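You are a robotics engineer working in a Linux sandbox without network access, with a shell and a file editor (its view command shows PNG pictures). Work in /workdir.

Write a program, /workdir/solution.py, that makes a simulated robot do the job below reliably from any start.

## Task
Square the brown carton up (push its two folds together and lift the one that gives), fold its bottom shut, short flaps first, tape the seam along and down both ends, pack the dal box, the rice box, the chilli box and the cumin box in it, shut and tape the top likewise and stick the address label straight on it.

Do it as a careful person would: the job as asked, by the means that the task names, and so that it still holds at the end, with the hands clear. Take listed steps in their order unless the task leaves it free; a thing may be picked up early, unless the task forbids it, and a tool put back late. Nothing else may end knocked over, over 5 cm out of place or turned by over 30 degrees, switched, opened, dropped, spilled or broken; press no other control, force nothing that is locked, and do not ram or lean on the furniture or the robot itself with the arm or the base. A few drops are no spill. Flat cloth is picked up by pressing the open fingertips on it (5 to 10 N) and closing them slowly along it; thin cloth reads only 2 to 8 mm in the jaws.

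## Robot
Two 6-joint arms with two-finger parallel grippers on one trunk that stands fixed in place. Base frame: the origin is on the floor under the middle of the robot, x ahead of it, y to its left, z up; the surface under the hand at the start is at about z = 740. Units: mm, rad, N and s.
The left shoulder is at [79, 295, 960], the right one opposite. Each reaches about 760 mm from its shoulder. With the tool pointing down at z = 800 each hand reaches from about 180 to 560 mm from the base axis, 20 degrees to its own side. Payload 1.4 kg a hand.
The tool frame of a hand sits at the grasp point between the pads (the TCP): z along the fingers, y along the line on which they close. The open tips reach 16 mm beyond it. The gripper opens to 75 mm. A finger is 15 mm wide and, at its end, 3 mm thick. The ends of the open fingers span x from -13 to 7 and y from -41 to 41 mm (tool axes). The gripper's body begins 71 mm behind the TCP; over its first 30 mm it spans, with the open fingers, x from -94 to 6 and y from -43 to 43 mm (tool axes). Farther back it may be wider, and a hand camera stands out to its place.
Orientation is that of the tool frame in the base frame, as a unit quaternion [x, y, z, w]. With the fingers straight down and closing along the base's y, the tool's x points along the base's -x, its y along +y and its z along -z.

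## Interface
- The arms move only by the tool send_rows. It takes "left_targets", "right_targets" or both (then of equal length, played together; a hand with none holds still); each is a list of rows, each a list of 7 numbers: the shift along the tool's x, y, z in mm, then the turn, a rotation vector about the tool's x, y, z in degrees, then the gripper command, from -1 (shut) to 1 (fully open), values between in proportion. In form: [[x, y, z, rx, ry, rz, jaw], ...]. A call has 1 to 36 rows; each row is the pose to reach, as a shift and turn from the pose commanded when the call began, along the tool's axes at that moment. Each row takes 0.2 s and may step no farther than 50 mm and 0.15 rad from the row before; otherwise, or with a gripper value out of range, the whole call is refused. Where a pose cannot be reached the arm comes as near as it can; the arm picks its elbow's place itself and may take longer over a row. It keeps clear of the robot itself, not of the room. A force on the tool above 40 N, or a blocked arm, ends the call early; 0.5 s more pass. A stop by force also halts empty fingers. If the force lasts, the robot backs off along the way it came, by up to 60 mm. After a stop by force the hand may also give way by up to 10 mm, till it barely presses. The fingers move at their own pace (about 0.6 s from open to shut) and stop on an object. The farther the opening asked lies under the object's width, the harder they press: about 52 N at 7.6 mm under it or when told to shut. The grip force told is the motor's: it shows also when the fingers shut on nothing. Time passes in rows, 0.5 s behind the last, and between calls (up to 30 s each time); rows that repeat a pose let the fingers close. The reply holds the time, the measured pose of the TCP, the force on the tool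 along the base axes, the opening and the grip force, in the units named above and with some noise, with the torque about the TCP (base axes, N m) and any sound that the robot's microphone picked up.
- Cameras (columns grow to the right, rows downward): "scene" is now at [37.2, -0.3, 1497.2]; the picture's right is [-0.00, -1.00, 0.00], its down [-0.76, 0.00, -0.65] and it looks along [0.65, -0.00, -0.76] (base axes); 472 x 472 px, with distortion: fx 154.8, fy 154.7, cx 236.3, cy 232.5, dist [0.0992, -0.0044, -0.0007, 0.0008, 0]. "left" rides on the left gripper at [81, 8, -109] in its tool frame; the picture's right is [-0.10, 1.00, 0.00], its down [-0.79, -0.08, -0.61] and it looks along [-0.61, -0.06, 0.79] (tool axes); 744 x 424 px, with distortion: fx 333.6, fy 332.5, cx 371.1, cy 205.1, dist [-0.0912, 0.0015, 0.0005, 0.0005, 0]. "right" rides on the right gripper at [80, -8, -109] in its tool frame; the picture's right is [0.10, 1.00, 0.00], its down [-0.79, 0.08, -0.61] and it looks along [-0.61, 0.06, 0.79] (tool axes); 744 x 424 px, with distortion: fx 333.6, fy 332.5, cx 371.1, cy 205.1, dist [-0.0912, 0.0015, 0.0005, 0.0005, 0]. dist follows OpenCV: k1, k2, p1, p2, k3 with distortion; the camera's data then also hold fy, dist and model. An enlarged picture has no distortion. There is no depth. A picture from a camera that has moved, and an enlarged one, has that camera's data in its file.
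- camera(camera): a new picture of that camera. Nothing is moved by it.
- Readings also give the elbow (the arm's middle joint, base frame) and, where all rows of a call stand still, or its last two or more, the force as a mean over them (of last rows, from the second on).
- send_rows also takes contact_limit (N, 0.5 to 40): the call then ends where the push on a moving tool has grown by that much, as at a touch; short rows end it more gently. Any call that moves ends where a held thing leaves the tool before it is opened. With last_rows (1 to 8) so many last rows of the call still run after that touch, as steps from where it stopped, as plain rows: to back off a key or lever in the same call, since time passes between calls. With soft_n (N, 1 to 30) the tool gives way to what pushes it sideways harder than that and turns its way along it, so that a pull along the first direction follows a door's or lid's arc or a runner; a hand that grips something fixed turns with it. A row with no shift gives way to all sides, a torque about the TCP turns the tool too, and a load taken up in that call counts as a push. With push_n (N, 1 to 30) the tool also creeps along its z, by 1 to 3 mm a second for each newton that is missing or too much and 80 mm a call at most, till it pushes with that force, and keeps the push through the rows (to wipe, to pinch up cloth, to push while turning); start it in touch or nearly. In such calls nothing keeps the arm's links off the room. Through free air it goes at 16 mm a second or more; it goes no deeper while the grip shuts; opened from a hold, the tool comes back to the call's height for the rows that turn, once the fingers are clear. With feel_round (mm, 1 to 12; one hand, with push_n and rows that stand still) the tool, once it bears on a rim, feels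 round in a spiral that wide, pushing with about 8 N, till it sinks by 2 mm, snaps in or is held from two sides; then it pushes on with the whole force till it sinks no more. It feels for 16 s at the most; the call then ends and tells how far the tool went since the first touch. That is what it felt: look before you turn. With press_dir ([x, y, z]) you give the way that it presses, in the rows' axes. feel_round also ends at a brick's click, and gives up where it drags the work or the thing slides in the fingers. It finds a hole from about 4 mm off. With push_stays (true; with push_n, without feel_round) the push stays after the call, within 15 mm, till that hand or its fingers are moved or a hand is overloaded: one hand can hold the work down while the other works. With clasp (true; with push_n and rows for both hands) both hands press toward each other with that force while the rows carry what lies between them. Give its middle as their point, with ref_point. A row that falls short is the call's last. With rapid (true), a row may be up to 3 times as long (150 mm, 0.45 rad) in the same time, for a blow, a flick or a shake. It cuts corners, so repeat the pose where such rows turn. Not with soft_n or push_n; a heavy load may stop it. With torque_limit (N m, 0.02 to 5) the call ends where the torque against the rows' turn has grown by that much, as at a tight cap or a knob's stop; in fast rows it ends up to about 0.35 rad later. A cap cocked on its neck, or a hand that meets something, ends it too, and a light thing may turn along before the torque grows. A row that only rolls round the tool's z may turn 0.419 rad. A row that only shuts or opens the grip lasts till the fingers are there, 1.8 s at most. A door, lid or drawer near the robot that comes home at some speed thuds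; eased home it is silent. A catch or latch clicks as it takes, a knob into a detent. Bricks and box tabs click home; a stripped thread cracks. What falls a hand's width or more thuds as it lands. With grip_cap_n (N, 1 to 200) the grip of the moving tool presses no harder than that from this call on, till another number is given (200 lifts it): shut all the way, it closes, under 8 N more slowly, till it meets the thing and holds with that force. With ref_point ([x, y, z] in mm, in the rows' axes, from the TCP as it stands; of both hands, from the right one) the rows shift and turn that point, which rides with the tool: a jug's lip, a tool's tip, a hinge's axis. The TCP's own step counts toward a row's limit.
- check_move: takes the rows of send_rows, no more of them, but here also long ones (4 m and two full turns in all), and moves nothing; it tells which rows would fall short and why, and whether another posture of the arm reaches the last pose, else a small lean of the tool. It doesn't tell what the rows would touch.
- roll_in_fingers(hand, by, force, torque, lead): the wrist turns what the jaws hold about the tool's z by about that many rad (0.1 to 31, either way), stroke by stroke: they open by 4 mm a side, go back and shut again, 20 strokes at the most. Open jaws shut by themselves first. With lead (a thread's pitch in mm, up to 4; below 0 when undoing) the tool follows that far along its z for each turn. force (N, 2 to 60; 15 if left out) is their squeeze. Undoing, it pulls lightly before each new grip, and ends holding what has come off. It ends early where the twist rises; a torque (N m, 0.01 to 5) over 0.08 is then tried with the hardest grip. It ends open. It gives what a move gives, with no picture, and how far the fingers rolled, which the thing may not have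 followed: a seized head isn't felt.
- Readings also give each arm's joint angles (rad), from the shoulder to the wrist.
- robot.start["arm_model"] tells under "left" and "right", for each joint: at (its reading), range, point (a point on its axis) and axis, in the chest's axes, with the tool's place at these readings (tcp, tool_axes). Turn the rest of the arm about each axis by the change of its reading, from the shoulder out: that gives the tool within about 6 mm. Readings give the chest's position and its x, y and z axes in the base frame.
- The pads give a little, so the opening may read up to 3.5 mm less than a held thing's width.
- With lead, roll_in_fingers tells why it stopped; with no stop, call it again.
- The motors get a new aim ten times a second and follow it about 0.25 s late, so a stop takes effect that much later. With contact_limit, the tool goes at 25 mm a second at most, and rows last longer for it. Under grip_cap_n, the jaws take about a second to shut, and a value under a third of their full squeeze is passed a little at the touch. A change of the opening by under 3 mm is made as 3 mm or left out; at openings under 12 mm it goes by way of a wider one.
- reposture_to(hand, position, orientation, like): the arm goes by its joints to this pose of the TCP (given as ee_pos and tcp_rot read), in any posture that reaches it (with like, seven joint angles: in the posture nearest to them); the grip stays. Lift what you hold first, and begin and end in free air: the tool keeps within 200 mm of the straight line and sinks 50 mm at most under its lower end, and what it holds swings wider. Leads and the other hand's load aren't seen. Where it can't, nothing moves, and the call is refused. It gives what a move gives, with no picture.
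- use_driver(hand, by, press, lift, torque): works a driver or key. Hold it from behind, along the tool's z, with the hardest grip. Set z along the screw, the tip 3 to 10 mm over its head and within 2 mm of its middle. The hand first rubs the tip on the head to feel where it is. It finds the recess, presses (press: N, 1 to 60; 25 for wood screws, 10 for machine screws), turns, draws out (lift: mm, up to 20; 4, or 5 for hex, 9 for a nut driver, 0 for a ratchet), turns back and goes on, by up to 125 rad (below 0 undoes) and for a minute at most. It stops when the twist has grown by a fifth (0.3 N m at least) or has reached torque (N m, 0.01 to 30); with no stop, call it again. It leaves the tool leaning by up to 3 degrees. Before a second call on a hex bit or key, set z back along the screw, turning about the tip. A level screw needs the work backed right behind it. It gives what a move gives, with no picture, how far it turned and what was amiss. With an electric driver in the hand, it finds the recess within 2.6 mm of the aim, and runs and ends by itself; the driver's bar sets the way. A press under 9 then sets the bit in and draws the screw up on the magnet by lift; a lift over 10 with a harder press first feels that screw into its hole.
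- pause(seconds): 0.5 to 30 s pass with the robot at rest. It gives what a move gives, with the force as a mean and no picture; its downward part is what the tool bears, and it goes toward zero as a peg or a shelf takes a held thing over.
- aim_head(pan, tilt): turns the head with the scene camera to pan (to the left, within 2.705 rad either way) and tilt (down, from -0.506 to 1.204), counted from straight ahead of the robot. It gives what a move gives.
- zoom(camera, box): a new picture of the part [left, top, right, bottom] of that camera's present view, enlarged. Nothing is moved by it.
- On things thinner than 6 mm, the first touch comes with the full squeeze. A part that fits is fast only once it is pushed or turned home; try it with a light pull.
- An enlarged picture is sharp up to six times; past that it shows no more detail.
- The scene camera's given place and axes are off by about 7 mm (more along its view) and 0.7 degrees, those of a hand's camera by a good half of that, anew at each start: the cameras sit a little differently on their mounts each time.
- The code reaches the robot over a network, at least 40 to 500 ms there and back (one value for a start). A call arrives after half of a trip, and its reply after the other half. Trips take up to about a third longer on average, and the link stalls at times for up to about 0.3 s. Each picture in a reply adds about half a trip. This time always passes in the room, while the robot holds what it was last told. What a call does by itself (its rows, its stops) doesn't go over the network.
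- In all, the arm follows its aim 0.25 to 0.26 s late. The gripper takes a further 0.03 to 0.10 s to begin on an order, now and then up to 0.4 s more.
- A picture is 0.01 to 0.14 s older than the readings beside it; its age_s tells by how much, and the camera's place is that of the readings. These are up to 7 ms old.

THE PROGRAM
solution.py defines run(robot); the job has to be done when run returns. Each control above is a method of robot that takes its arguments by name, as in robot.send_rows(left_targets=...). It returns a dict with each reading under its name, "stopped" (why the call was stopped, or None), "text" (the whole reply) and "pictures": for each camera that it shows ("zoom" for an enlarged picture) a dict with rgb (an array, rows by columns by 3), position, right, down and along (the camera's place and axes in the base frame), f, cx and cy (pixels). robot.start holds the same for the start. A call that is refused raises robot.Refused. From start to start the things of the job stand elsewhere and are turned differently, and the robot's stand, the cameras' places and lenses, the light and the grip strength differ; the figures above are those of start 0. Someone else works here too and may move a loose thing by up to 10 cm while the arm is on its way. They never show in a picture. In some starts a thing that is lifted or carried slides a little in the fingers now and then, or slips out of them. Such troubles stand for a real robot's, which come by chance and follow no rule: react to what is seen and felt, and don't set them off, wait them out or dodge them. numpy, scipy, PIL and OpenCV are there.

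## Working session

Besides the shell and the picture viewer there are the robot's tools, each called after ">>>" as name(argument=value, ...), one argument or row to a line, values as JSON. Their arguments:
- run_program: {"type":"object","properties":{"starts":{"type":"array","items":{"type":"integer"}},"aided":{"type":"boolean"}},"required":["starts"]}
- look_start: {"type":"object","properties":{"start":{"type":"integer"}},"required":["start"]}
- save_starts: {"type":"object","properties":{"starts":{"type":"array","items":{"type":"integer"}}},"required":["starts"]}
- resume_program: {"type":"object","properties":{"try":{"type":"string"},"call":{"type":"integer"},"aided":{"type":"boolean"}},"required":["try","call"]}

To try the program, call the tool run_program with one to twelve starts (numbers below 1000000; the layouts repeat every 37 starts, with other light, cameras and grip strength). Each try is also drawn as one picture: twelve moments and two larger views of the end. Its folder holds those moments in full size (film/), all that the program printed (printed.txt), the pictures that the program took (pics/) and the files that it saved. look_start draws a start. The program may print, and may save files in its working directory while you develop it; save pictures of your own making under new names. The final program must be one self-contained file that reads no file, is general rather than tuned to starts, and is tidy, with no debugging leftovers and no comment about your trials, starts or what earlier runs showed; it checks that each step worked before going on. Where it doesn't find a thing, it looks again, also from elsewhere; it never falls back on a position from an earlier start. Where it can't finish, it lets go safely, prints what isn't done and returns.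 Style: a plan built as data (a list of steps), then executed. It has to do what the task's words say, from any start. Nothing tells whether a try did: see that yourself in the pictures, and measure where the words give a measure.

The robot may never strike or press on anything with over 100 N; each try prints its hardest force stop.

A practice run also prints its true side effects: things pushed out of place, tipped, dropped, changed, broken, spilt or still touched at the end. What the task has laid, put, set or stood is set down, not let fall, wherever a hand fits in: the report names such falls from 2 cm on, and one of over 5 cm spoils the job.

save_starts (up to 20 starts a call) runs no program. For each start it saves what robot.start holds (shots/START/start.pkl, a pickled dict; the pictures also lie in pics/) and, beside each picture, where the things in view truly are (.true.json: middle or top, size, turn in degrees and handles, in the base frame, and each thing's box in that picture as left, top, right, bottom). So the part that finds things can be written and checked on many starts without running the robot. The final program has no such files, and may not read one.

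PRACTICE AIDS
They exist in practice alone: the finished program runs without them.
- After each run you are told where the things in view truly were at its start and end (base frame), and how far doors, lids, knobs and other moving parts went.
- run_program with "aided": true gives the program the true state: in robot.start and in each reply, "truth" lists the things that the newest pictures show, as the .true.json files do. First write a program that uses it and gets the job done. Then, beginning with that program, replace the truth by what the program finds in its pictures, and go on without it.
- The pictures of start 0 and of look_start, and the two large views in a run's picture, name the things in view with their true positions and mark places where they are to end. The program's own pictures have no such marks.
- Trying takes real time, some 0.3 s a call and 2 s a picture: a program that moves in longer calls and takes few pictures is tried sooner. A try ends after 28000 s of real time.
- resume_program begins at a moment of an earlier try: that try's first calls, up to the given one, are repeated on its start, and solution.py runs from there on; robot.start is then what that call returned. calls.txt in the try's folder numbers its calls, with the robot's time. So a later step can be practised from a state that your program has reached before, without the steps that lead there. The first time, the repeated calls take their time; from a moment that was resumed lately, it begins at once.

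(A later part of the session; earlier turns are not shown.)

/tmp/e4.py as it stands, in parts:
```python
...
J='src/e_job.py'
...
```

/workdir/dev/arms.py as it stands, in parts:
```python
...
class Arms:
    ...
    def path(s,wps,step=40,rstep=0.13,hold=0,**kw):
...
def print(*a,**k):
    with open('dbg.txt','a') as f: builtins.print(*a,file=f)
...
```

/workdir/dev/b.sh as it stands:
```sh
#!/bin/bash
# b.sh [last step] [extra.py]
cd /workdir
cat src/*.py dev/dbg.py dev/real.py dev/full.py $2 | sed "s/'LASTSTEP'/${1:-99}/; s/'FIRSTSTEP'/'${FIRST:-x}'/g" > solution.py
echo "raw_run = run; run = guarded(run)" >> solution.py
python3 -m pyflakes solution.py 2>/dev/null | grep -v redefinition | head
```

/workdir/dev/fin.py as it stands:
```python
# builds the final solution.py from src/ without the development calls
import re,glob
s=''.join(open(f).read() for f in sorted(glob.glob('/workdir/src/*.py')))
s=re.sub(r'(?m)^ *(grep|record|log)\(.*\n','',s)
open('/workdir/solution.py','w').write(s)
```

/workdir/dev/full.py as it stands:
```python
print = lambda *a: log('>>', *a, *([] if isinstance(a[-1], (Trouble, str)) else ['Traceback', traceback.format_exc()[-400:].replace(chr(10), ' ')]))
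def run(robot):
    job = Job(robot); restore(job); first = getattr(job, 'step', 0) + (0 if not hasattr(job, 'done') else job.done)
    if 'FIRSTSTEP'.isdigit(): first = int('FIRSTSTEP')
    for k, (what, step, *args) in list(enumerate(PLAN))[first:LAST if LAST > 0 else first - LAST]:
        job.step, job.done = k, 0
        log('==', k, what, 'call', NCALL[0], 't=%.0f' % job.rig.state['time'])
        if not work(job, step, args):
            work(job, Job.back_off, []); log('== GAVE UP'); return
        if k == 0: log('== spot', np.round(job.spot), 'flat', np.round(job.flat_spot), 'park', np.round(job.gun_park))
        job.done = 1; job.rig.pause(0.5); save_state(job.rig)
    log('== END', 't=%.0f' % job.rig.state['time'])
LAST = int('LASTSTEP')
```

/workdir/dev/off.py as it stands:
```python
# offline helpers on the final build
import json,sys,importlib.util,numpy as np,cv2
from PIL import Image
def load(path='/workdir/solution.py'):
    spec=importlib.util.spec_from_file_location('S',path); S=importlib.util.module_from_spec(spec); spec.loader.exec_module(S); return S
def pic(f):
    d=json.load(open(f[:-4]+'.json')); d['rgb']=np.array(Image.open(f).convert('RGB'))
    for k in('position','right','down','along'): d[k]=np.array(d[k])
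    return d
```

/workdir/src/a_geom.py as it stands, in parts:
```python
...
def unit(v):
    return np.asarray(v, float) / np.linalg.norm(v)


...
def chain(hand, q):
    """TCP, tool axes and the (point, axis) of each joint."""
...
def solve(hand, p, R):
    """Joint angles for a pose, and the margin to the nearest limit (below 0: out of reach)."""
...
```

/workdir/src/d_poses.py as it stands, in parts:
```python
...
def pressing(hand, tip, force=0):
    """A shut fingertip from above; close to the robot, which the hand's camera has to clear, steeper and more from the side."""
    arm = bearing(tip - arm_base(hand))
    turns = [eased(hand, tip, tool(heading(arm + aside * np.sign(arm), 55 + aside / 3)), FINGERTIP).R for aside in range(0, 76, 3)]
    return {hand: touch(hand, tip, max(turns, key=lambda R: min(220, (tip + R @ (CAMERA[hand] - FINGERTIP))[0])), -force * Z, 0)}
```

View /workdir/v/a.png

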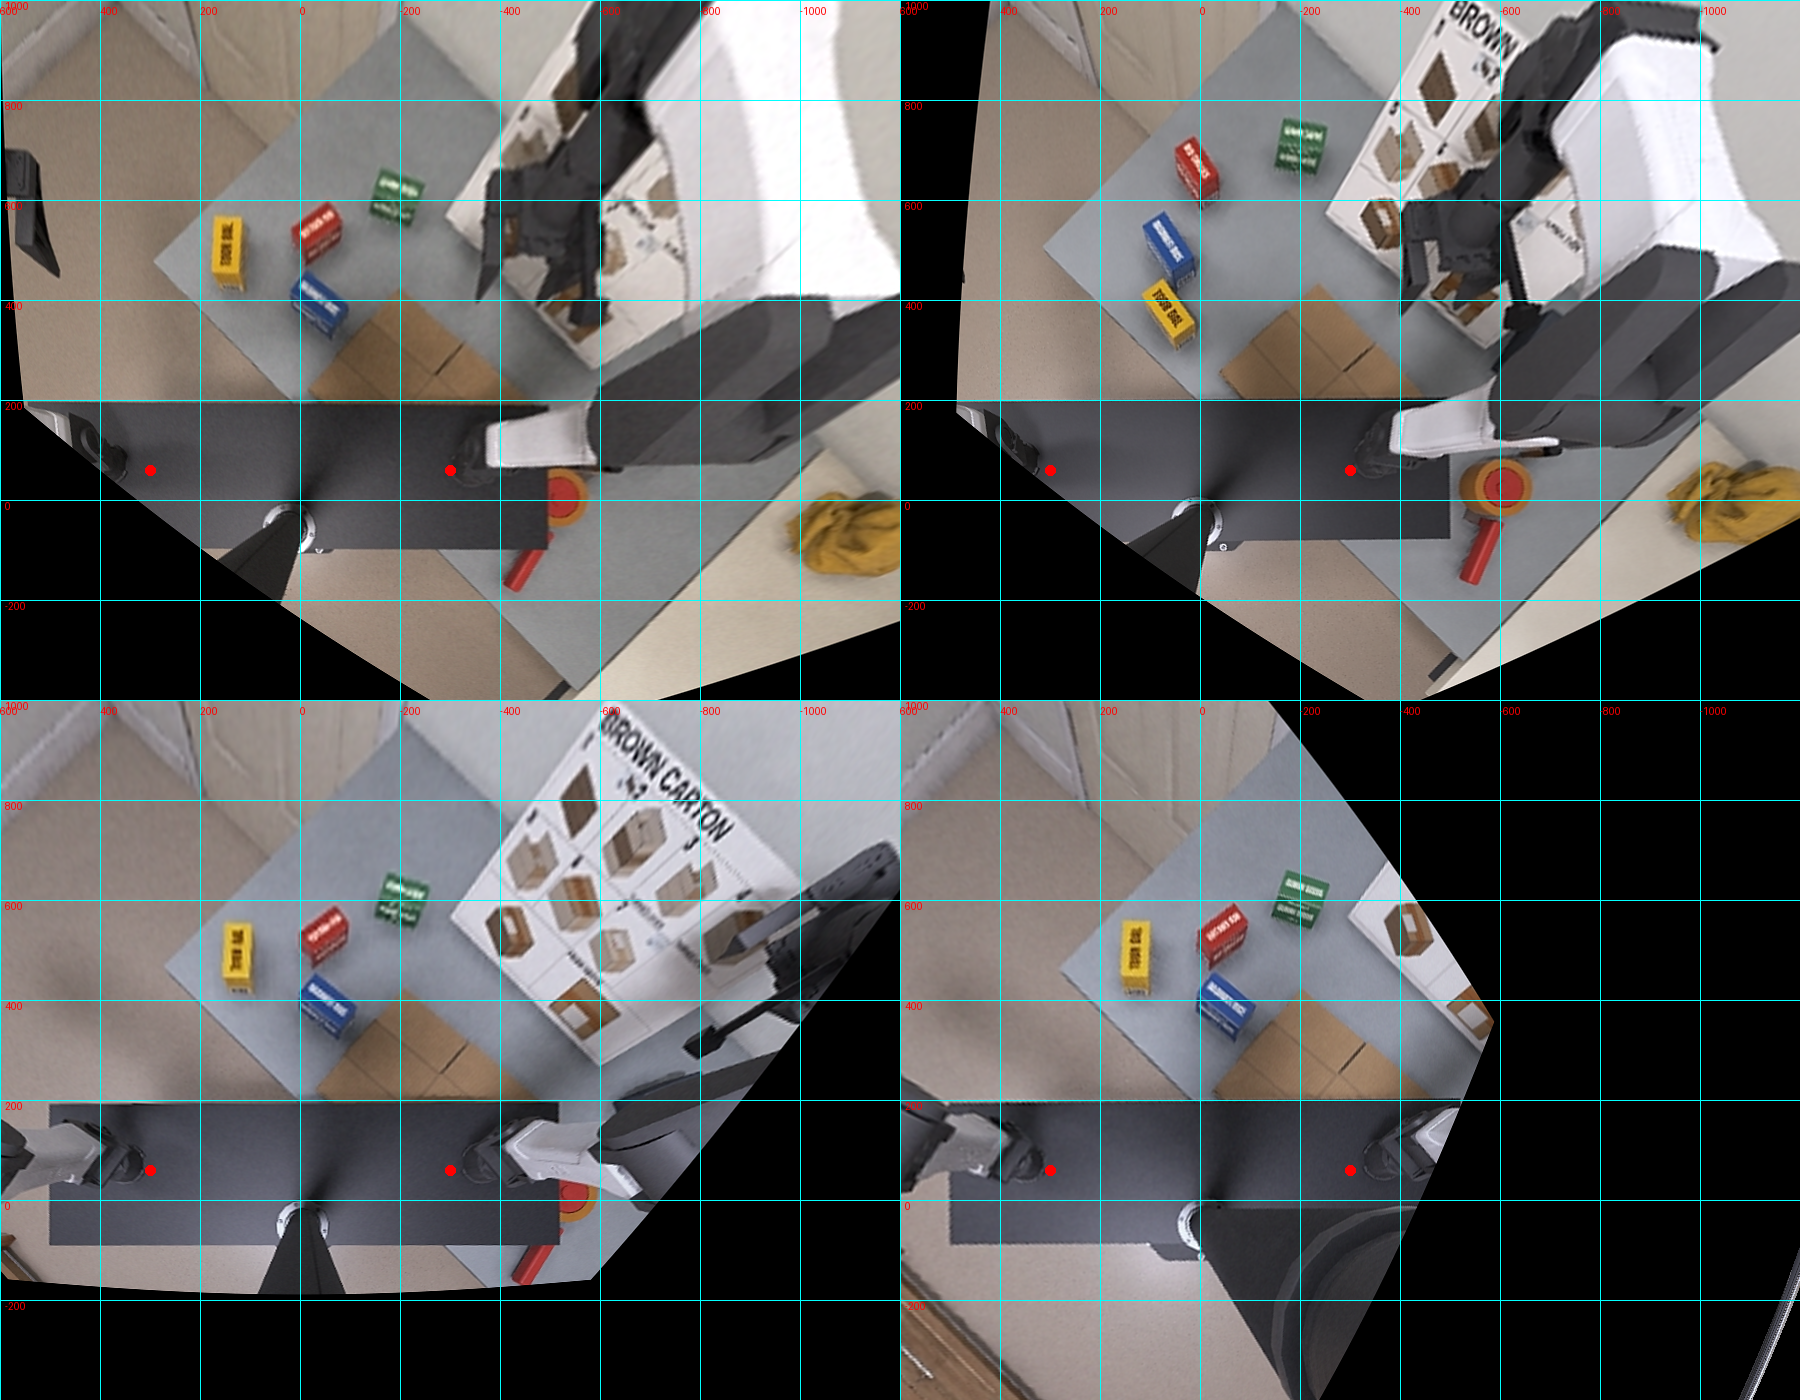

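```bash
cd /workdir && dev/b.sh && cp -r src src_bak14
```

```text
(no output)
```

>>> run_program(
  starts=[131,123,135,136,137,138,139,140,142,143,144,147],
  aided=true,
)

```text
start 131: the program ran to its end; ended at 178 s after 125 calls; force stops 3, the hardest at 43 N; side effects: none; picture: runs/124_start131/film.png
truly, at the start (base frame, mm): dal box middle [292.0, 272.0, 773.0], turned -93.0 degrees; brown carton inside top [385.0, 90.0, 828.0], turned -122.0 degrees; rice box middle [362.0, 409.0, 773.0], turned 165.0 degrees; chilli box middle [222.0, 157.0, 770.0], turned 97.0 degrees; cumin box middle [649.0, 225.0, 770.0], turned 166.0 degrees; address label middle [647.0, -373.0, 815.0], turned -84.0 degrees; brown carton back bottom flap middle [253.0, -28.0, 752.0], turned to 0.0 degrees (shut 90.0, open 0.0); brown carton back wall middle [332.0, -78.0, 752.0], turned to 178.0 degrees (shut 90.0, open 0.0); brown carton left bottom flap middle [365.0, 144.0, 749.0], turned to 0.0 degrees (shut 90.0, open 0.0); brown carton back top flap middle [412.0, -127.0, 752.0], turned to 0.0 degrees (shut 90.0, open 0.0); brown carton front bottom flap middle [343.0, 116.0, 742.0], turned to 0.0 degrees (shut 90.0, open 0.0); brown carton left wall middle [441.0, 96.0, 749.0], turned to 2.0 degrees (shut 90.0, open 0.0); brown carton front top flap middle [502.0, 17.0, 742.0], turned to 0.0 degrees (shut 90.0, open 0.0); brown carton left top flap middle [517.0, 49.0, 749.0], turned to 0.0 degrees (shut 90.0, open 0.0)
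truly, at the end (base frame, mm): brown carton middle [428.0, 90.0, 742.0], turned -110.0 degrees; dal box middle [537.0, 429.0, 773.0], turned 129.0 degrees; brown carton inside top [386.0, 105.0, 828.0], turned -110.0 degrees; rice box middle [360.0, 458.0, 773.0], turned 174.0 degrees; chilli box middle [222.0, 157.0, 770.0], turned 97.0 degrees; cumin box middle [649.0, 225.0, 770.0], turned 166.0 degrees; address label middle [647.0, -373.0, 815.0], turned -84.0 degrees; red tape gun middle [409.0, -480.0, 769.0], turned -6.0 degrees
truly, parts that move: brown carton back bottom flap turns from 90 (shut) to 0 (open) degrees: 0 at the start, 0 to 0 on the way, 0 at the end; brown carton back wall turns from 90 (shut) to 0 (open) degrees: 178 at the start, 178 to 178 on the way, 178 at the end; brown carton left bottom flap turns from 90 (shut) to 0 (open) degrees: 0 at the start, 0 to 0 on the way, 0 at the end; brown carton back top flap turns from 90 (shut) to 0 (open) degrees: 0 at the start, 0 to 0 on the way, 0 at the end; brown carton front bottom flap turns from 90 (shut) to 0 (open) degrees: 0 at the start, 0 to 0 on the way, 0 at the end; brown carton left wall turns from 90 (shut) to 0 (open) degrees: 2 at the start, 2 to 2 on the way, 2 at the end; brown carton front top flap turns from 90 (shut) to 0 (open) degrees: 0 at the start, 0 to 0 on the way, -0 at the end; brown carton left top flap turns from 90 (shut) to 0 (open) degrees: 0 at the start, 0 to 0 on the way, 0 at the end

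start 123: the program ran to its end; ended at 1736 s after 702 calls; force stops 0; side effects: none; picture: runs/124_start123/film.png
truly, at the start (base frame, mm): brown carton middle [379.0, -33.0, 742.0], turned -85.0 degrees; dal box middle [372.0, 301.0, 773.0], turned 47.0 degrees; brown carton inside top [335.0, -37.0, 828.0], turned -85.0 degrees; rice box middle [541.0, 344.0, 773.0], turned 143.0 degrees; chilli box middle [516.0, 163.0, 770.0], turned 87.0 degrees; cumin box middle [664.0, 268.0, 770.0], turned -35.0 degrees; address label middle [658.0, -372.0, 815.0], turned -92.0 degrees; brown carton front bottom flap middle [286.0, -41.0, 742.0], turned to 0.0 degrees (shut 90.0, open 0.0); brown carton left bottom flap middle [286.0, -6.0, 749.0], turned to 0.0 degrees (shut 90.0, open 0.0); brown carton left wall middle [376.0, 2.0, 749.0], turned to 2.0 degrees (shut 90.0, open 0.0); brown carton back bottom flap middle [301.0, -210.0, 752.0], turned to 0.0 degrees (shut 90.0, open 0.0); brown carton back wall middle [394.0, -202.0, 752.0], turned to 178.0 degrees (shut 90.0, open 0.0); brown carton left top flap middle [465.0, 10.0, 749.0], turned to 0.0 degrees (shut 90.0, open 0.0); brown carton front top flap middle [473.0, -24.0, 742.0], turned to 0.0 degrees (shut 90.0, open 0.0); brown carton back top flap middle [488.0, -193.0, 752.0], turned to 0.0 degrees (shut 90.0, open 0.0)
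truly, at the end (base frame, mm): cumin box middle [480.0, 99.0, 777.0], turned 90.0 degrees; address label middle [394.0, 37.0, 845.0], turned 0.0 degrees; red tape gun middle [469.0, -538.0, 769.0], turned 11.0 degrees
truly, parts that move: brown carton front bottom flap turns from 90 (shut) to 0 (open) degrees: 0 at the start, 0 to 90.4 on the way, 90 at the end; brown carton left bottom flap turns from 90 (shut) to 0 (open) degrees: 0 at the start, 0 to 152.3 on the way, 89.7 at the end; brown carton left wall turns from 90 (shut) to 0 (open) degrees: 2 at the start, 2 to 135 on the way, 89.2 at the end; brown carton back bottom flap turns from 90 (shut) to 0 (open) degrees: 0 at the start, 0 to 90.5 on the way, 90 at the end; brown carton back wall turns from 90 (shut) to 0 (open) degrees: 178 at the start, 45 to 178 on the way, 90.8 at the end; brown carton left top flap turns from 90 (shut) to 0 (open) degrees: 0 at the start, -1.5 to 108.9 on the way, 90 at the end; brown carton front top flap turns from 90 (shut) to 0 (open) degrees: 0 at the start, -3 to 90.3 on the way, 90.2 at the end; brown carton back top flap turns from 90 (shut) to 0 (open) degrees: 0 at the start, -3 to 90.3 on the way, 90.2 at the end

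start 135: the program ran to its end; ended at 2180 s after 804 calls; force stops 0; side effects: none; picture: runs/124_start135/film.png
truly, at the start (base frame, mm): dal box middle [260.0, 369.0, 773.0], turned 92.0 degrees; brown carton inside top [417.0, 160.0, 828.0], turned -80.0 degrees; rice box middle [361.0, 415.0, 773.0], turned -115.0 degrees; chilli box middle [504.0, 368.0, 770.0], turned -142.0 degrees; cumin box middle [663.0, 381.0, 770.0], turned -92.0 degrees; address label middle [637.0, -240.0, 815.0], turned -106.0 degrees; brown carton back bottom flap middle [397.0, -16.0, 752.0], turned to 0.0 degrees (shut 90.0, open 0.0); brown carton left bottom flap middle [367.0, 187.0, 749.0], turned to 0.0 degrees (shut 90.0, open 0.0); brown carton left wall middle [455.0, 202.0, 749.0], turned to 2.0 degrees (shut 90.0, open 0.0); brown carton front bottom flap middle [369.0, 152.0, 742.0], turned to 0.0 degrees (shut 90.0, open 0.0); brown carton back wall middle [490.0, 0.0, 752.0], turned to 178.0 degrees (shut 90.0, open 0.0); brown carton left top flap middle [544.0, 217.0, 749.0], turned to 0.0 degrees (shut 90.0, open 0.0); brown carton back top flap middle [582.0, 16.0, 752.0], turned to 0.0 degrees (shut 90.0, open 0.0); red tape gun middle [393.0, -346.0, 769.0], turned 4.0 degrees
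truly, at the end (base frame, mm): brown carton middle [526.0, 11.0, 792.0], turned -93.0 degrees; cumin box middle [484.0, 88.0, 777.0], turned 85.0 degrees; address label middle [403.0, 20.0, 845.0], turned -5.0 degrees; red tape gun middle [408.0, -349.0, 769.0], turned 4.0 degrees
truly, parts that move: brown carton back bottom flap turns from 90 (shut) to 0 (open) degrees: 0 at the start, 0 to 90.3 on the way, 90 at the end; brown carton left bottom flap turns from 90 (shut) to 0 (open) degrees: 0 at the start, 0 to 151.7 on the way, 89.7 at the end; brown carton left wall turns from 90 (shut) to 0 (open) degrees: 2 at the start, 2 to 135 on the way, 88.9 at the end; brown carton front bottom flap turns from 90 (shut) to 0 (open) degrees: 0 at the start, 0 to 90.4 on the way, 90 at the end; brown carton back wall turns from 90 (shut) to 0 (open) degrees: 178 at the start, 45 to 178 on the way, 91.1 at the end; brown carton left top flap turns from 90 (shut) to 0 (open) degrees: 0 at the start, -1.7 to 106.7 on the way, 89.9 at the end; brown carton back top flap turns from 90 (shut) to 0 (open) degrees: 0 at the start, -2.3 to 90.3 on the way, 90.2 at the end; brown carton front top flap turns from 90 (shut) to 0 (open) degrees: 0 at the start, -2 to 90.3 on the way, 90.2 at the end

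start 136: the program ran to its end; ended at 1851 s after 802 calls; force stops 0; side effects: none; picture: runs/124_start136/film.png
truly, at the start (base frame, mm): dal box middle [375.0, 173.0, 773.0], turned -19.0 degrees; brown carton inside top [394.0, -48.0, 828.0], turned -81.0 degrees; rice box middle [448.0, 335.0, 773.0], turned 40.0 degrees; chilli box middle [571.0, 163.0, 770.0], turned 79.0 degrees; cumin box middle [575.0, 357.0, 770.0], turned -52.0 degrees; address label middle [759.0, -388.0, 815.0], turned -89.0 degrees; brown carton front bottom flap middle [346.0, -56.0, 742.0], turned to 0.0 degrees (shut 90.0, open 0.0); brown carton back bottom flap middle [373.0, -223.0, 752.0], turned to 0.0 degrees (shut 90.0, open 0.0); brown carton left bottom flap middle [344.0, -21.0, 749.0], turned to 0.0 degrees (shut 90.0, open 0.0); brown carton back wall middle [465.0, -208.0, 752.0], turned to 178.0 degrees (shut 90.0, open 0.0); brown carton left wall middle [433.0, -6.0, 749.0], turned to 2.0 degrees (shut 90.0, open 0.0); brown carton front top flap middle [531.0, -26.0, 742.0], turned to 0.0 degrees (shut 90.0, open 0.0); brown carton back top flap middle [558.0, -193.0, 752.0], turned to 0.0 degrees (shut 90.0, open 0.0); brown carton left top flap middle [521.0, 8.0, 749.0], turned to 0.0 degrees (shut 90.0, open 0.0)
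truly, at the end (base frame, mm): brown carton middle [522.0, 29.0, 792.0], turned -88.0 degrees; rice box middle [469.0, -22.0, 780.0], turned -84.0 degrees; cumin box middle [474.0, 103.0, 777.0], turned -90.0 degrees; address label middle [395.0, 23.0, 845.0], turned 2.0 degrees; red tape gun middle [482.0, -506.0, 769.0], turned -6.0 degrees
truly, parts that move: brown carton front bottom flap turns from 90 (shut) to 0 (open) degrees: 0 at the start, 0 to 90.5 on the way, 90 at the end; brown carton back bottom flap turns from 90 (shut) to 0 (open) degrees: 0 at the start, 0 to 90.5 on the way, 90 at the end; brown carton left bottom flap turns from 90 (shut) to 0 (open) degrees: 0 at the start, 0 to 152.5 on the way, 89.7 at the end; brown carton back wall turns from 90 (shut) to 0 (open) degrees: 178 at the start, 45 to 178 on the way, 90.3 at the end; brown carton left wall turns from 90 (shut) to 0 (open) degrees: 2 at the start, 2 to 135 on the way, 89.7 at the end; brown carton front top flap turns from 90 (shut) to 0 (open) degrees: 0 at the start, -3.4 to 90.3 on the way, 90.2 at the end; brown carton back top flap turns from 90 (shut) to 0 (open) degrees: 0 at the start, -2.4 to 90.3 on the way, 90.2 at the end; brown carton left top flap turns from 90 (shut) to 0 (open) degrees: 0 at the start, -1.1 to 110.7 on the way, 90 at the end

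start 137: the program ran to its end; ended at 2677 s after 1145 calls; force stops 0; side effects: none; picture: runs/124_start137/film.png
truly, at the start (base frame, mm): brown carton middle [352.0, 103.0, 742.0], turned -82.0 degrees; dal box middle [282.0, 501.0, 773.0], turned -117.0 degrees; brown carton inside top [308.0, 96.0, 828.0], turned -82.0 degrees; rice box middle [425.0, 438.0, 773.0], turned 58.0 degrees; chilli box middle [336.0, 292.0, 770.0], turned -137.0 degrees; cumin box middle [556.0, 479.0, 770.0], turned 89.0 degrees; address label middle [601.0, -256.0, 815.0], turned -82.0 degrees; brown carton front bottom flap middle [259.0, 90.0, 742.0], turned to 0.0 degrees (shut 90.0, open 0.0); brown carton left bottom flap middle [258.0, 125.0, 749.0], turned to 0.0 degrees (shut 90.0, open 0.0); brown carton back bottom flap middle [283.0, -79.0, 752.0], turned to 0.0 degrees (shut 90.0, open 0.0); brown carton left wall middle [347.0, 137.0, 749.0], turned to 2.0 degrees (shut 90.0, open 0.0); brown carton back wall middle [376.0, -66.0, 752.0], turned to 178.0 degrees (shut 90.0, open 0.0); brown carton front top flap middle [445.0, 115.0, 742.0], turned to 0.0 degrees (shut 90.0, open 0.0); brown carton left top flap middle [436.0, 150.0, 749.0], turned to 0.0 degrees (shut 90.0, open 0.0); brown carton back top flap middle [469.0, -53.0, 752.0], turned to 0.0 degrees (shut 90.0, open 0.0); red tape gun middle [375.0, -252.0, 769.0], turned 8.0 degrees
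truly, at the end (base frame, mm): brown carton middle [481.0, 42.0, 792.0], turned -89.0 degrees; cumin box middle [441.0, 96.0, 777.0], turned 92.0 degrees; address label middle [353.0, 55.0, 845.0], turned 1.0 degrees; red tape gun middle [377.0, -251.0, 769.0], turned 8.0 degrees
truly, parts that move: brown carton front bottom flap turns from 90 (shut) to 0 (open) degrees: 0 at the start, 0 to 90.3 on the way, 90 at the end; brown carton left bottom flap turns from 90 (shut) to 0 (open) degrees: 0 at the start, 0 to 149.9 on the way, 89.7 at the end; brown carton back bottom flap turns from 90 (shut) to 0 (open) degrees: 0 at the start, 0 to 90.3 on the way, 90 at the end; brown carton left wall turns from 90 (shut) to 0 (open) degrees: 2 at the start, 2 to 135 on the way, 88.9 at the end; brown carton back wall turns from 90 (shut) to 0 (open) degrees: 178 at the start, 45 to 178 on the way, 91.1 at the end; brown carton front top flap turns from 90 (shut) to 0 (open) degrees: 0 at the start, -3.9 to 90.3 on the way, 90.2 at the end; brown carton left top flap turns from 90 (shut) to 0 (open) degrees: 0 at the start, -0.1 to 101.4 on the way, 89.9 at the end; brown carton back top flap turns from 90 (shut) to 0 (open) degrees: 0 at the start, -4 to 90.3 on the way, 90.2 at the end

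start 138: the program ran to its end; ended at 1583 s after 654 calls; force stops 0; side effects: none; picture: runs/124_start138/film.png
truly, at the start (base frame, mm): brown carton middle [364.0, 41.0, 742.0], turned -87.0 degrees; dal box middle [276.0, 278.0, 773.0], turned 88.0 degrees; brown carton inside top [319.0, 38.0, 828.0], turned -87.0 degrees; rice box middle [368.0, 357.0, 773.0], turned -91.0 degrees; chilli box middle [516.0, 218.0, 770.0], turned -178.0 degrees; cumin box middle [622.0, 404.0, 770.0], turned 176.0 degrees; address label middle [634.0, -313.0, 815.0], turned -101.0 degrees; brown carton back bottom flap middle [280.0, -134.0, 752.0], turned to 0.0 degrees (shut 90.0, open 0.0); brown carton front bottom flap middle [270.0, 35.0, 742.0], turned to 0.0 degrees (shut 90.0, open 0.0); brown carton left bottom flap middle [272.0, 71.0, 749.0], turned to 0.0 degrees (shut 90.0, open 0.0); brown carton back wall middle [374.0, -129.0, 752.0], turned to 178.0 degrees (shut 90.0, open 0.0); brown carton left wall middle [362.0, 76.0, 749.0], turned to 2.0 degrees (shut 90.0, open 0.0); brown carton back top flap middle [468.0, -123.0, 752.0], turned to 0.0 degrees (shut 90.0, open 0.0); brown carton front top flap middle [457.0, 47.0, 742.0], turned to 0.0 degrees (shut 90.0, open 0.0); brown carton left top flap middle [451.0, 81.0, 749.0], turned to 0.0 degrees (shut 90.0, open 0.0); red tape gun middle [392.0, -369.0, 769.0], turned 17.0 degrees
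truly, at the end (base frame, mm): cumin box middle [451.0, 111.0, 777.0], turned -85.0 degrees; address label middle [365.0, 56.0, 845.0], turned 6.0 degrees; red tape gun middle [400.0, -367.0, 769.0], turned 17.0 degrees
truly, parts that move: brown carton back bottom flap turns from 90 (shut) to 0 (open) degrees: 0 at the start, 0 to 90.3 on the way, 90 at the end; brown carton front bottom flap turns from 90 (shut) to 0 (open) degrees: 0 at the start, 0 to 90.4 on the way, 90 at the end; brown carton left bottom flap turns from 90 (shut) to 0 (open) degrees: 0 at the start, 0 to 150.4 on the way, 89.7 at the end; brown carton back wall turns from 90 (shut) to 0 (open) degrees: 178 at the start, 45 to 178 on the way, 92.1 at the end; brown carton left wall turns from 90 (shut) to 0 (open) degrees: 2 at the start, 2 to 135 on the way, 87.9 at the end; brown carton back top flap turns from 90 (shut) to 0 (open) degrees: 0 at the start, -2.5 to 90.3 on the way, 90.2 at the end; brown carton front top flap turns from 90 (shut) to 0 (open) degrees: 0 at the start, -3 to 90.3 on the way, 90.2 at the end; brown carton left top flap turns from 90 (shut) to 0 (open) degrees: 0 at the start, -1.5 to 102.6 on the way, 89.9 at the end

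start 139: the program ran to its end; ended at 1742 s after 736 calls; force stops 0; side effects: none; picture: runs/124_start139/film.png
truly, at the start (base frame, mm): brown carton middle [398.0, -32.0, 742.0], turned -69.0 degrees; dal box middle [566.0, 254.0, 773.0], turned 0.0 degrees; brown carton inside top [356.0, -49.0, 828.0], turned -69.0 degrees; rice box middle [438.0, 192.0, 773.0], turned -130.0 degrees; chilli box middle [368.0, 325.0, 770.0], turned -134.0 degrees; cumin box middle [730.0, 222.0, 770.0], turned 135.0 degrees; address label middle [757.0, -367.0, 815.0], turned -93.0 degrees; brown carton left bottom flap middle [301.0, -32.0, 749.0], turned to 0.0 degrees (shut 90.0, open 0.0); brown carton front bottom flap middle [310.0, -67.0, 742.0], turned to 0.0 degrees (shut 90.0, open 0.0); brown carton left wall middle [385.0, 0.0, 749.0], turned to 2.0 degrees (shut 90.0, open 0.0); brown carton back bottom flap middle [372.0, -225.0, 752.0], turned to 0.0 degrees (shut 90.0, open 0.0); brown carton left top flap middle [469.0, 33.0, 749.0], turned to 0.0 degrees (shut 90.0, open 0.0); brown carton back wall middle [459.0, -191.0, 752.0], turned to 178.0 degrees (shut 90.0, open 0.0); brown carton front top flap middle [485.0, 2.0, 742.0], turned to 0.0 degrees (shut 90.0, open 0.0); brown carton back top flap middle [547.0, -157.0, 752.0], turned to 0.0 degrees (shut 90.0, open 0.0)
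truly, at the end (base frame, mm): brown carton middle [527.0, 31.0, 792.0], turned -90.0 degrees; rice box middle [481.0, -23.0, 780.0], turned 90.0 degrees; cumin box middle [480.0, 101.0, 777.0], turned -93.0 degrees; address label middle [398.0, 36.0, 845.0], turned 0.0 degrees; red tape gun middle [521.0, -510.0, 767.0], turned -7.0 degrees
truly, parts that move: brown carton left bottom flap turns from 90 (shut) to 0 (open) degrees: 0 at the start, 0 to 151.1 on the way, 89.7 at the end; brown carton front bottom flap turns from 90 (shut) to 0 (open) degrees: 0 at the start, 0 to 90.4 on the way, 90 at the end; brown carton left wall turns from 90 (shut) to 0 (open) degrees: 2 at the start, 2 to 135 on the way, 88.9 at the end; brown carton back bottom flap turns from 90 (shut) to 0 (open) degrees: 0 at the start, 0 to 90.3 on the way, 90 at the end; brown carton left top flap turns from 90 (shut) to 0 (open) degrees: 0 at the start, -1.6 to 102.6 on the way, 90 at the end; brown carton back wall turns from 90 (shut) to 0 (open) degrees: 178 at the start, 45 to 178 on the way, 91.1 at the end; brown carton front top flap turns from 90 (shut) to 0 (open) degrees: 0 at the start, -3.4 to 90.3 on the way, 90.2 at the end; brown carton back top flap turns from 90 (shut) to 0 (open) degrees: 0 at the start, -0.3 to 90.3 on the way, 90.2 at the end

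start 140: the program ran to its end; ended at 3125 s after 1250 calls; force stops 0; side effects: none; picture: runs/124_start140/film.png
truly, at the start (base frame, mm): brown carton middle [347.0, -82.0, 742.0], turned -78.0 degrees; dal box middle [284.0, 152.0, 773.0], turned 83.0 degrees; brown carton inside top [303.0, -91.0, 828.0], turned -78.0 degrees; rice box middle [444.0, 226.0, 773.0], turned 147.0 degrees; chilli box middle [585.0, -62.0, 770.0], turned 77.0 degrees; cumin box middle [563.0, 324.0, 770.0], turned -123.0 degrees; address label middle [673.0, -425.0, 815.0], turned -106.0 degrees; brown carton left bottom flap middle [251.0, -66.0, 749.0], turned to 0.0 degrees (shut 90.0, open 0.0); brown carton front bottom flap middle [255.0, -101.0, 742.0], turned to 0.0 degrees (shut 90.0, open 0.0); brown carton left wall middle [339.0, -47.0, 749.0], turned to 2.0 degrees (shut 90.0, open 0.0); brown carton back bottom flap middle [290.0, -267.0, 752.0], turned to 0.0 degrees (shut 90.0, open 0.0); brown carton back wall middle [382.0, -248.0, 752.0], turned to 178.0 degrees (shut 90.0, open 0.0); brown carton left top flap middle [427.0, -29.0, 749.0], turned to 0.0 degrees (shut 90.0, open 0.0); brown carton front top flap middle [439.0, -62.0, 742.0], turned to 0.0 degrees (shut 90.0, open 0.0); brown carton back top flap middle [474.0, -228.0, 752.0], turned to 0.0 degrees (shut 90.0, open 0.0)
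truly, at the end (base frame, mm): cumin box middle [493.0, 33.0, 777.0], turned 80.0 degrees; address label middle [401.0, -2.0, 845.0], turned -9.0 degrees; red tape gun middle [448.0, -557.0, 769.0], turned -4.0 degrees
truly, parts that move: brown carton left bottom flap turns from 90 (shut) to 0 (open) degrees: 0 at the start, 0 to 151.6 on the way, 89.7 at the end; brown carton front bottom flap turns from 90 (shut) to 0 (open) degrees: 0 at the start, 0 to 90.4 on the way, 90 at the end; brown carton left wall turns from 90 (shut) to 0 (open) degrees: 2 at the start, 2 to 131.5 on the way, 88.9 at the end; brown carton back bottom flap turns from 90 (shut) to 0 (open) degrees: 0 at the start, 0 to 90.3 on the way, 90 at the end; brown carton back wall turns from 90 (shut) to 0 (open) degrees: 178 at the start, 48.5 to 178 on the way, 91.1 at the end; brown carton left top flap turns from 90 (shut) to 0 (open) degrees: 0 at the start, 0 to 101 on the way, 89.9 at the end; brown carton front top flap turns from 90 (shut) to 0 (open) degrees: 0 at the start, -5.9 to 90.3 on the way, 90.2 at the end; brown carton back top flap turns from 90 (shut) to 0 (open) degrees: 0 at the start, -5.5 to 90.3 on the way, 90.2 at the end

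start 142: the program ran to its end; ended at 1764 s after 676 calls; force stops 0; side effects: none; picture: runs/124_start142/film.png
truly, at the start (base frame, mm): dal box middle [346.0, 173.0, 773.0], turned 91.0 degrees; brown carton inside top [405.0, -38.0, 828.0], turned -95.0 degrees; rice box middle [376.0, 374.0, 773.0], turned 157.0 degrees; chilli box middle [417.0, 239.0, 770.0], turned -79.0 degrees; cumin box middle [457.0, 138.0, 770.0], turned 168.0 degrees; address label middle [637.0, -345.0, 815.0], turned -90.0 degrees; red tape gun middle [441.0, -461.0, 769.0], turned 10.0 degrees; brown carton right bottom flap middle [341.0, -238.0, 745.0], turned to -0.0 degrees (shut 90.0, open 0.0); brown carton left bottom flap middle [363.0, 1.0, 749.0], turned to 0.0 degrees (shut 90.0, open 0.0); brown carton back bottom flap middle [341.0, -203.0, 752.0], turned to 0.0 degrees (shut 90.0, open 0.0); brown carton left wall middle [453.0, -7.0, 749.0], turned to 2.0 degrees (shut 90.0, open 0.0); brown carton front bottom flap middle [356.0, -34.0, 742.0], turned to 0.0 degrees (shut 90.0, open 0.0); brown carton back wall middle [434.0, -212.0, 752.0], turned to 178.0 degrees (shut 90.0, open 0.0); brown carton left top flap middle [543.0, -16.0, 749.0], turned to 0.0 degrees (shut 90.0, open 0.0); brown carton back top flap middle [528.0, -220.0, 752.0], turned to 0.0 degrees (shut 90.0, open 0.0); brown carton front top flap middle [543.0, -51.0, 742.0], turned to 0.0 degrees (shut 90.0, open 0.0)
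truly, at the end (base frame, mm): brown carton middle [528.0, 26.0, 792.0], turned -90.0 degrees; cumin box middle [482.0, 96.0, 777.0], turned -94.0 degrees; address label middle [397.0, 31.0, 845.0], turned 1.0 degrees; red tape gun middle [437.0, -459.0, 769.0], turned 13.0 degrees
truly, parts that move: brown carton right bottom flap turns from 90 (shut) to 0 (open) degrees: -0 at the start, -0 to 151.7 on the way, 89.7 at the end; brown carton left bottom flap turns from 90 (shut) to 0 (open) degrees: 0 at the start, 0 to 153.9 on the way, 89.7 at the end; brown carton back bottom flap turns from 90 (shut) to 0 (open) degrees: 0 at the start, 0 to 90.4 on the way, 90 at the end; brown carton left wall turns from 90 (shut) to 0 (open) degrees: 2 at the start, 2 to 135 on the way, 88.8 at the end; brown carton front bottom flap turns from 90 (shut) to 0 (open) degrees: 0 at the start, 0 to 90.4 on the way, 90 at the end; brown carton back wall turns from 90 (shut) to 0 (open) degrees: 178 at the start, 45 to 178 on the way, 91.2 at the end; brown carton left top flap turns from 90 (shut) to 0 (open) degrees: 0 at the start, -2.5 to 106.6 on the way, 89.9 at the end; brown carton back top flap turns from 90 (shut) to 0 (open) degrees: 0 at the start, -3.3 to 90.3 on the way, 90.2 at the end

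start 143: the program ran to its end; ended at 1864 s after 761 calls; force stops 0; side effects: none; picture: runs/124_start143/film.png
truly, at the start (base frame, mm): brown carton middle [482.0, -11.0, 742.0], turned -87.0 degrees; dal box middle [339.0, 149.0, 773.0], turned -78.0 degrees; brown carton inside top [437.0, -14.0, 828.0], turned -87.0 degrees; rice box middle [404.0, 367.0, 773.0], turned -136.0 degrees; chilli box middle [483.0, 205.0, 770.0], turned 82.0 degrees; cumin box middle [664.0, 206.0, 770.0], turned -175.0 degrees; address label middle [767.0, -411.0, 815.0], turned -70.0 degrees; brown carton front bottom flap middle [388.0, -17.0, 742.0], turned to 0.0 degrees (shut 90.0, open 0.0); brown carton left bottom flap middle [390.0, 18.0, 749.0], turned to 0.0 degrees (shut 90.0, open 0.0); brown carton back bottom flap middle [398.0, -187.0, 752.0], turned to 0.0 degrees (shut 90.0, open 0.0); brown carton left wall middle [480.0, 24.0, 749.0], turned to 2.0 degrees (shut 90.0, open 0.0); brown carton back wall middle [492.0, -181.0, 752.0], turned to 178.0 degrees (shut 90.0, open 0.0); brown carton left top flap middle [569.0, 29.0, 749.0], turned to 0.0 degrees (shut 90.0, open 0.0); brown carton front top flap middle [575.0, -6.0, 742.0], turned to 0.0 degrees (shut 90.0, open 0.0); brown carton back top flap middle [586.0, -175.0, 752.0], turned to 0.0 degrees (shut 90.0, open 0.0)
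truly, at the end (base frame, mm): cumin box middle [470.0, 98.0, 777.0], turned -91.0 degrees; address label middle [390.0, 28.0, 845.0], turned 1.0 degrees; red tape gun middle [546.0, -425.0, 767.0], turned 3.0 degrees
truly, parts that move: brown carton front bottom flap turns from 90 (shut) to 0 (open) degrees: 0 at the start, 0 to 90.4 on the way, 90 at the end; brown carton left bottom flap turns from 90 (shut) to 0 (open) degrees: 0 at the start, 0 to 150.4 on the way, 89.7 at the end; brown carton back bottom flap turns from 90 (shut) to 0 (open) degrees: 0 at the start, 0 to 90.4 on the way, 90 at the end; brown carton left wall turns from 90 (shut) to 0 (open) degrees: 2 at the start, 2 to 135 on the way, 88.8 at the end; brown carton back wall turns from 90 (shut) to 0 (open) degrees: 178 at the start, 45 to 178 on the way, 91.2 at the end; brown carton left top flap turns from 90 (shut) to 0 (open) degrees: 0 at the start, -0.5 to 109.4 on the way, 90 at the end; brown carton front top flap turns from 90 (shut) to 0 (open) degrees: 0 at the start, -0.7 to 90.3 on the way, 90.2 at the end; brown carton back top flap turns from 90 (shut) to 0 (open) degrees: 0 at the start, -7.4 to 90.3 on the way, 90.2 at the end

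start 144: the program ran to its end; ended at 1611 s after 658 calls; force stops 0; side effects: none; picture: runs/124_start144/film.png
truly, at the start (base frame, mm): dal box middle [494.0, 254.0, 773.0], turned 152.0 degrees; brown carton inside top [342.0, 68.0, 828.0], turned -88.0 degrees; rice box middle [387.0, 364.0, 773.0], turned 5.0 degrees; chilli box middle [367.0, 256.0, 770.0], turned -18.0 degrees; cumin box middle [630.0, 235.0, 770.0], turned 179.0 degrees; address label middle [587.0, -345.0, 815.0], turned -90.0 degrees; brown carton back bottom flap middle [298.0, -103.0, 752.0], turned to 0.0 degrees (shut 90.0, open 0.0); brown carton back wall middle [392.0, -100.0, 752.0], turned to 178.0 degrees (shut 90.0, open 0.0); brown carton left bottom flap middle [296.0, 102.0, 749.0], turned to 0.0 degrees (shut 90.0, open 0.0); brown carton front bottom flap middle [293.0, 67.0, 742.0], turned to 0.0 degrees (shut 90.0, open 0.0); brown carton left wall middle [385.0, 104.0, 749.0], turned to 2.0 degrees (shut 90.0, open 0.0); brown carton left top flap middle [475.0, 107.0, 749.0], turned to 0.0 degrees (shut 90.0, open 0.0); brown carton back top flap middle [485.0, -98.0, 752.0], turned to 0.0 degrees (shut 90.0, open 0.0); brown carton front top flap middle [480.0, 72.0, 742.0], turned to 0.0 degrees (shut 90.0, open 0.0)
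truly, at the end (base frame, mm): cumin box middle [490.0, 41.0, 777.0], turned -101.0 degrees; address label middle [404.0, -12.0, 845.0], turned -6.0 degrees; red tape gun middle [403.0, -454.0, 769.0], turned 15.0 degrees
truly, parts that move: brown carton back bottom flap turns from 90 (shut) to 0 (open) degrees: 0 at the start, 0 to 90.4 on the way, 90 at the end; brown carton back wall turns from 90 (shut) to 0 (open) degrees: 178 at the start, 45 to 178 on the way, 91.1 at the end; brown carton left bottom flap turns from 90 (shut) to 0 (open) degrees: 0 at the start, 0 to 153.4 on the way, 89.7 at the end; brown carton front bottom flap turns from 90 (shut) to 0 (open) degrees: 0 at the start, 0 to 90.4 on the way, 90 at the end; brown carton left wall turns from 90 (shut) to 0 (open) degrees: 2 at the start, 2 to 135 on the way, 88.9 at the end; brown carton left top flap turns from 90 (shut) to 0 (open) degrees: 0 at the start, -1.7 to 108.8 on the way, 89.9 at the end; brown carton back top flap turns from 90 (shut) to 0 (open) degrees: 0 at the start, -1.7 to 90.3 on the way, 90.2 at the end; brown carton front top flap turns from 90 (shut) to 0 (open) degrees: 0 at the start, -1.7 to 90.3 on the way, 90.2 at the end

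start 147: the program ran to its end; ended at 1602 s after 667 calls; force stops 0; side effects: none; picture: runs/124_start147/film.png
truly, at the start (base frame, mm): dal box middle [386.0, 355.0, 773.0], turned -48.0 degrees; brown carton inside top [416.0, -67.0, 828.0], turned -84.0 degrees; rice box middle [427.0, 160.0, 773.0], turned -114.0 degrees; chilli box middle [658.0, 104.0, 770.0], turned -149.0 degrees; cumin box middle [540.0, 279.0, 770.0], turned 45.0 degrees; address label middle [710.0, -424.0, 815.0], turned -95.0 degrees; brown carton left bottom flap middle [367.0, -37.0, 749.0], turned to 0.0 degrees (shut 90.0, open 0.0); brown carton left wall middle [457.0, -27.0, 749.0], turned to 2.0 degrees (shut 90.0, open 0.0); brown carton front bottom flap middle [367.0, -72.0, 742.0], turned to 0.0 degrees (shut 90.0, open 0.0); red tape gun middle [491.0, -473.0, 769.0], turned -7.0 degrees; brown carton back bottom flap middle [385.0, -241.0, 752.0], turned to 0.0 degrees (shut 90.0, open 0.0); brown carton left top flap middle [546.0, -18.0, 749.0], turned to 0.0 degrees (shut 90.0, open 0.0); brown carton back wall middle [479.0, -231.0, 752.0], turned to 178.0 degrees (shut 90.0, open 0.0); brown carton front top flap middle [554.0, -52.0, 742.0], turned to 0.0 degrees (shut 90.0, open 0.0)
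truly, at the end (base frame, mm): brown carton middle [524.0, 26.0, 792.0], turned -91.0 degrees; cumin box middle [484.0, 95.0, 777.0], turned 91.0 degrees; address label middle [397.0, 26.0, 845.0], turned -2.0 degrees; red tape gun middle [493.0, -481.0, 769.0], turned -10.0 degrees
truly, parts that move: brown carton left bottom flap turns from 90 (shut) to 0 (open) degrees: 0 at the start, 0 to 150.5 on the way, 89.7 at the end; brown carton left wall turns from 90 (shut) to 0 (open) degrees: 2 at the start, 2 to 135 on the way, 89.3 at the end; brown carton front bottom flap turns from 90 (shut) to 0 (open) degrees: 0 at the start, 0 to 90.4 on the way, 90 at the end; brown carton back bottom flap turns from 90 (shut) to 0 (open) degrees: 0 at the start, 0 to 90.4 on the way, 90 at the end; brown carton left top flap turns from 90 (shut) to 0 (open) degrees: 0 at the start, 0 to 108.8 on the way, 89.9 at the end; brown carton back wall turns from 90 (shut) to 0 (open) degrees: 178 at the start, 45 to 178 on the way, 90.7 at the end; brown carton front top flap turns from 90 (shut) to 0 (open) degrees: 0 at the start, -2.6 to 90.3 on the way, 90.2 at the end; brown carton back top flap turns from 90 (shut) to 0 (open) degrees: 0 at the start, -2 to 90.3 on the way, 90.2 at the end
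```

```bash
cd /workdir && for d in runs/124_start*; do echo "$d: $(tail -1 $d/dbg.txt | cut -c1-60) | troubles $(grep -c '^>>' $d/dbg.txt) slips $(grep -c 'left the tool' $d/dbg.txt)"; done; grep -h '^>>' runs/124_start*/dbg.txt | cut -c1-130; echo; sed -n '/^== 2/,$p' runs/124_start131/dbg.txt | cut -c1-300 | head -24
```

```text
runs/124_start123: == END t=1735 | troubles 0 slips 1
runs/124_start131: == GAVE UP | troubles 3 slips 0
runs/124_start135: == END t=2179 | troubles 2 slips 8
runs/124_start136: == END t=1851 | troubles 0 slips 0
runs/124_start137: == END t=2677 | troubles 0 slips 3
runs/124_start138: == END t=1583 | troubles 0 slips 0
runs/124_start139: == END t=1742 | troubles 0 slips 0
runs/124_start140: == END t=3125 | troubles 1 slips 0
runs/124_start142: == END t=1763 | troubles 0 slips 0
runs/124_start143: == END t=1864 | troubles 1 slips 1
runs/124_start144: == END t=1610 | troubles 0 slips 0
runs/124_start147: == END t=1602 | troubles 0 slips 0
>> Trouble: a move ended early: stopped in row 7 (right hand): the force on the tool passed its limit at 41 N (the readings are fr
>> Trouble: a move ended early: stopped in row 11 (right hand): the force on the tool passed its limit at 43 N (the readings are f
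>> Trouble: a move ended early: stopped in row 10 (right hand): the force on the tool passed its limit at 40 N (the readings are f
>> Trouble: the cumin box is not in the carton
>> Trouble: a move ended early: stopped in row 6 (right hand): the arm was blocked; the commanded pose is now the measured one
>> Trouble: the tape did not stick
>> Trouble: the long flaps are not down

== 2 square the carton up call 77 t=94
raised -1 t=94  i:([385,90,828],-122,None)
  ## 107 stopped in row 7 (right hand): the force on the tool passed its limit 
STOP pic 84 goal {'l': [395, 167, 744], 'r': [430, -152, 741]} t=107 l tip[462 124 766] e[0 0 0] F[ 0 -1 -1] g0 | r tip[ 313 -130  755] e[0 0 0] F[-1  0  2] g0 i:([384,92,833],-120,None)
>> Trouble: a move ended early: stopped in row 7 (right hand): the force on the tool passed its limit at 41 N (the readings are from after the stop); the commanded pose is now the measured one
  !! resync right [-5.  2.  7.]
raised -1 t=123  i:([385,94,829],-120,None)
  ## 136 stopped in row 11 (right hand): the force on the tool passed its limit
STOP pic 100 goal {'l': [395, 167, 744], 'r': [430, -152, 741]} t=136 l tip[451 139 764] e[0 0 0] F[-1  0  1] g0 | r tip[ 336 -132  753] e[0 0 0] F[0 0 5] g0 i:([384,97,833],-115,None)
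>> Trouble: a move ended early: stopped in row 11 (right hand): the force on the tool passed its limit at 43 N (the readings are from after the stop); the commanded pose is now the measured one
  !! resync right [-8.  4.  2.]
raised -1 t=152  i:([384,100,828],-115,None)
  ## 163 stopped in row 10 (right hand): the force on the tool passed its limit
STOP pic 116 goal {'l': [395, 167, 744], 'r': [430, -152, 741]} t=163 l tip[449 148 763] e[0 0 0] F[0 1 1] g0 | r tip[ 357 -131  755] e[0 0 0] F[0 0 1] g0 i:([386,103,832],-110,None)
>> Trouble: a move ended early: stopped in row 10 (right hand): the force on the tool passed its limit at 40 N (the readings are from after the stop); the commanded pose is now the measured one
== GAVE UP
```

```bash
cd /workdir && python3 dev/fin.py && python3 - <<'EOF'
import sys; sys.path.insert(0,'dev')
from off import *
S=load()
def comp(h,tip):
    g=S.pressing(h,np.array(tip,float))[h]; q,_=S.solve(h,g.p,g.R); J=np.array([np.cross(a,np.array(tip)-p) for p,a in S.chain(h,q)[2]]).T
    return J@np.diag(1/S.STIFFNESS)@J.T
for h,tip,to in (('right',(308,-128),(470,-135)),('right',(357,-131),(470,-135)),('right',(350,-350),(470,-240)),('right',(400,-200),(470,-200)),('left',(460,115),(434,152)),('left',(320,-60),(440,50))):
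    C=comp(h,[*tip,753]); d=S.unit([to[0]-tip[0],to[1]-tip[1],0])
    print(h,tip,'Czz %.1f Czd %.1f Cdd %.1f  locks at mu %.2f'%(C[2,2],C[2]@d,d@C@d,C[2,2]/(C[2]@d)))
EOF
for s in 135 140 143 137; do echo "--- $s"; grep '^==' runs/124_start$s/dbg.txt | awk '{printf "%s:%s ",$2,$NF}' | sed 's/t=//g'; echo; done
```

```text
right (308, -128) Czz 2.5 Czd 3.4 Cdd 7.9  locks at mu 0.74
right (357, -131) Czz 3.3 Czd 4.1 Cdd 7.6  locks at mu 0.80
right (350, -350) Czz 2.4 Czd 2.6 Cdd 6.7  locks at mu 0.94
right (400, -200) Czz 3.4 Czd 4.7 Cdd 8.3  locks at mu 0.73
left (460, 115) Czz 4.4 Czd -4.5 Cdd 7.7  locks at mu -0.99
left (320, -60) Czz 4.5 Czd -0.6 Cdd 6.0  locks at mu -7.41
--- 135
0:0 spot:32.] 1:41 2:128 3:234 4:236 5:290 6:331 7:405 8:532 9:598 10:615 11:743 12:748 13:799 14:843 15:891 16:940 17:1334 18:1421 19:1616 20:1820 21:1901 22:1918 23:2059 24:2064 25:2146 END:2179 
--- 140
0:0 spot:35.] 1:37 2:192 3:284 4:314 5:348 6:389 7:463 8:596 9:659 10:675 11:2172 12:2177 13:2226 14:2272 15:2352 16:2420 17:2464 18:2522 19:2636 20:2778 21:2858 22:2875 23:3002 24:3007 25:3094 END:3125 
--- 143
0:0 spot:-107.] 1:26 2:134 3:218 4:246 5:278 6:318 7:388 8:642 9:700 10:715 11:848 12:852 13:897 14:975 15:1015 16:1055 17:1097 18:1152 19:1348 20:1528 21:1596 22:1611 23:1754 24:1758 25:1832 END:1864 
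--- 137
0:0 spot:32.] 1:30 2:83 3:195 4:197 5:247 6:289 7:358 8:1368 9:1431 10:1447 11:1792 12:1797 13:1844 14:1886 15:1949 16:1988 17:2030 18:2087 19:2190 20:2319 21:2396 22:2412 23:2568 24:2573 25:2648 END:2677 
```

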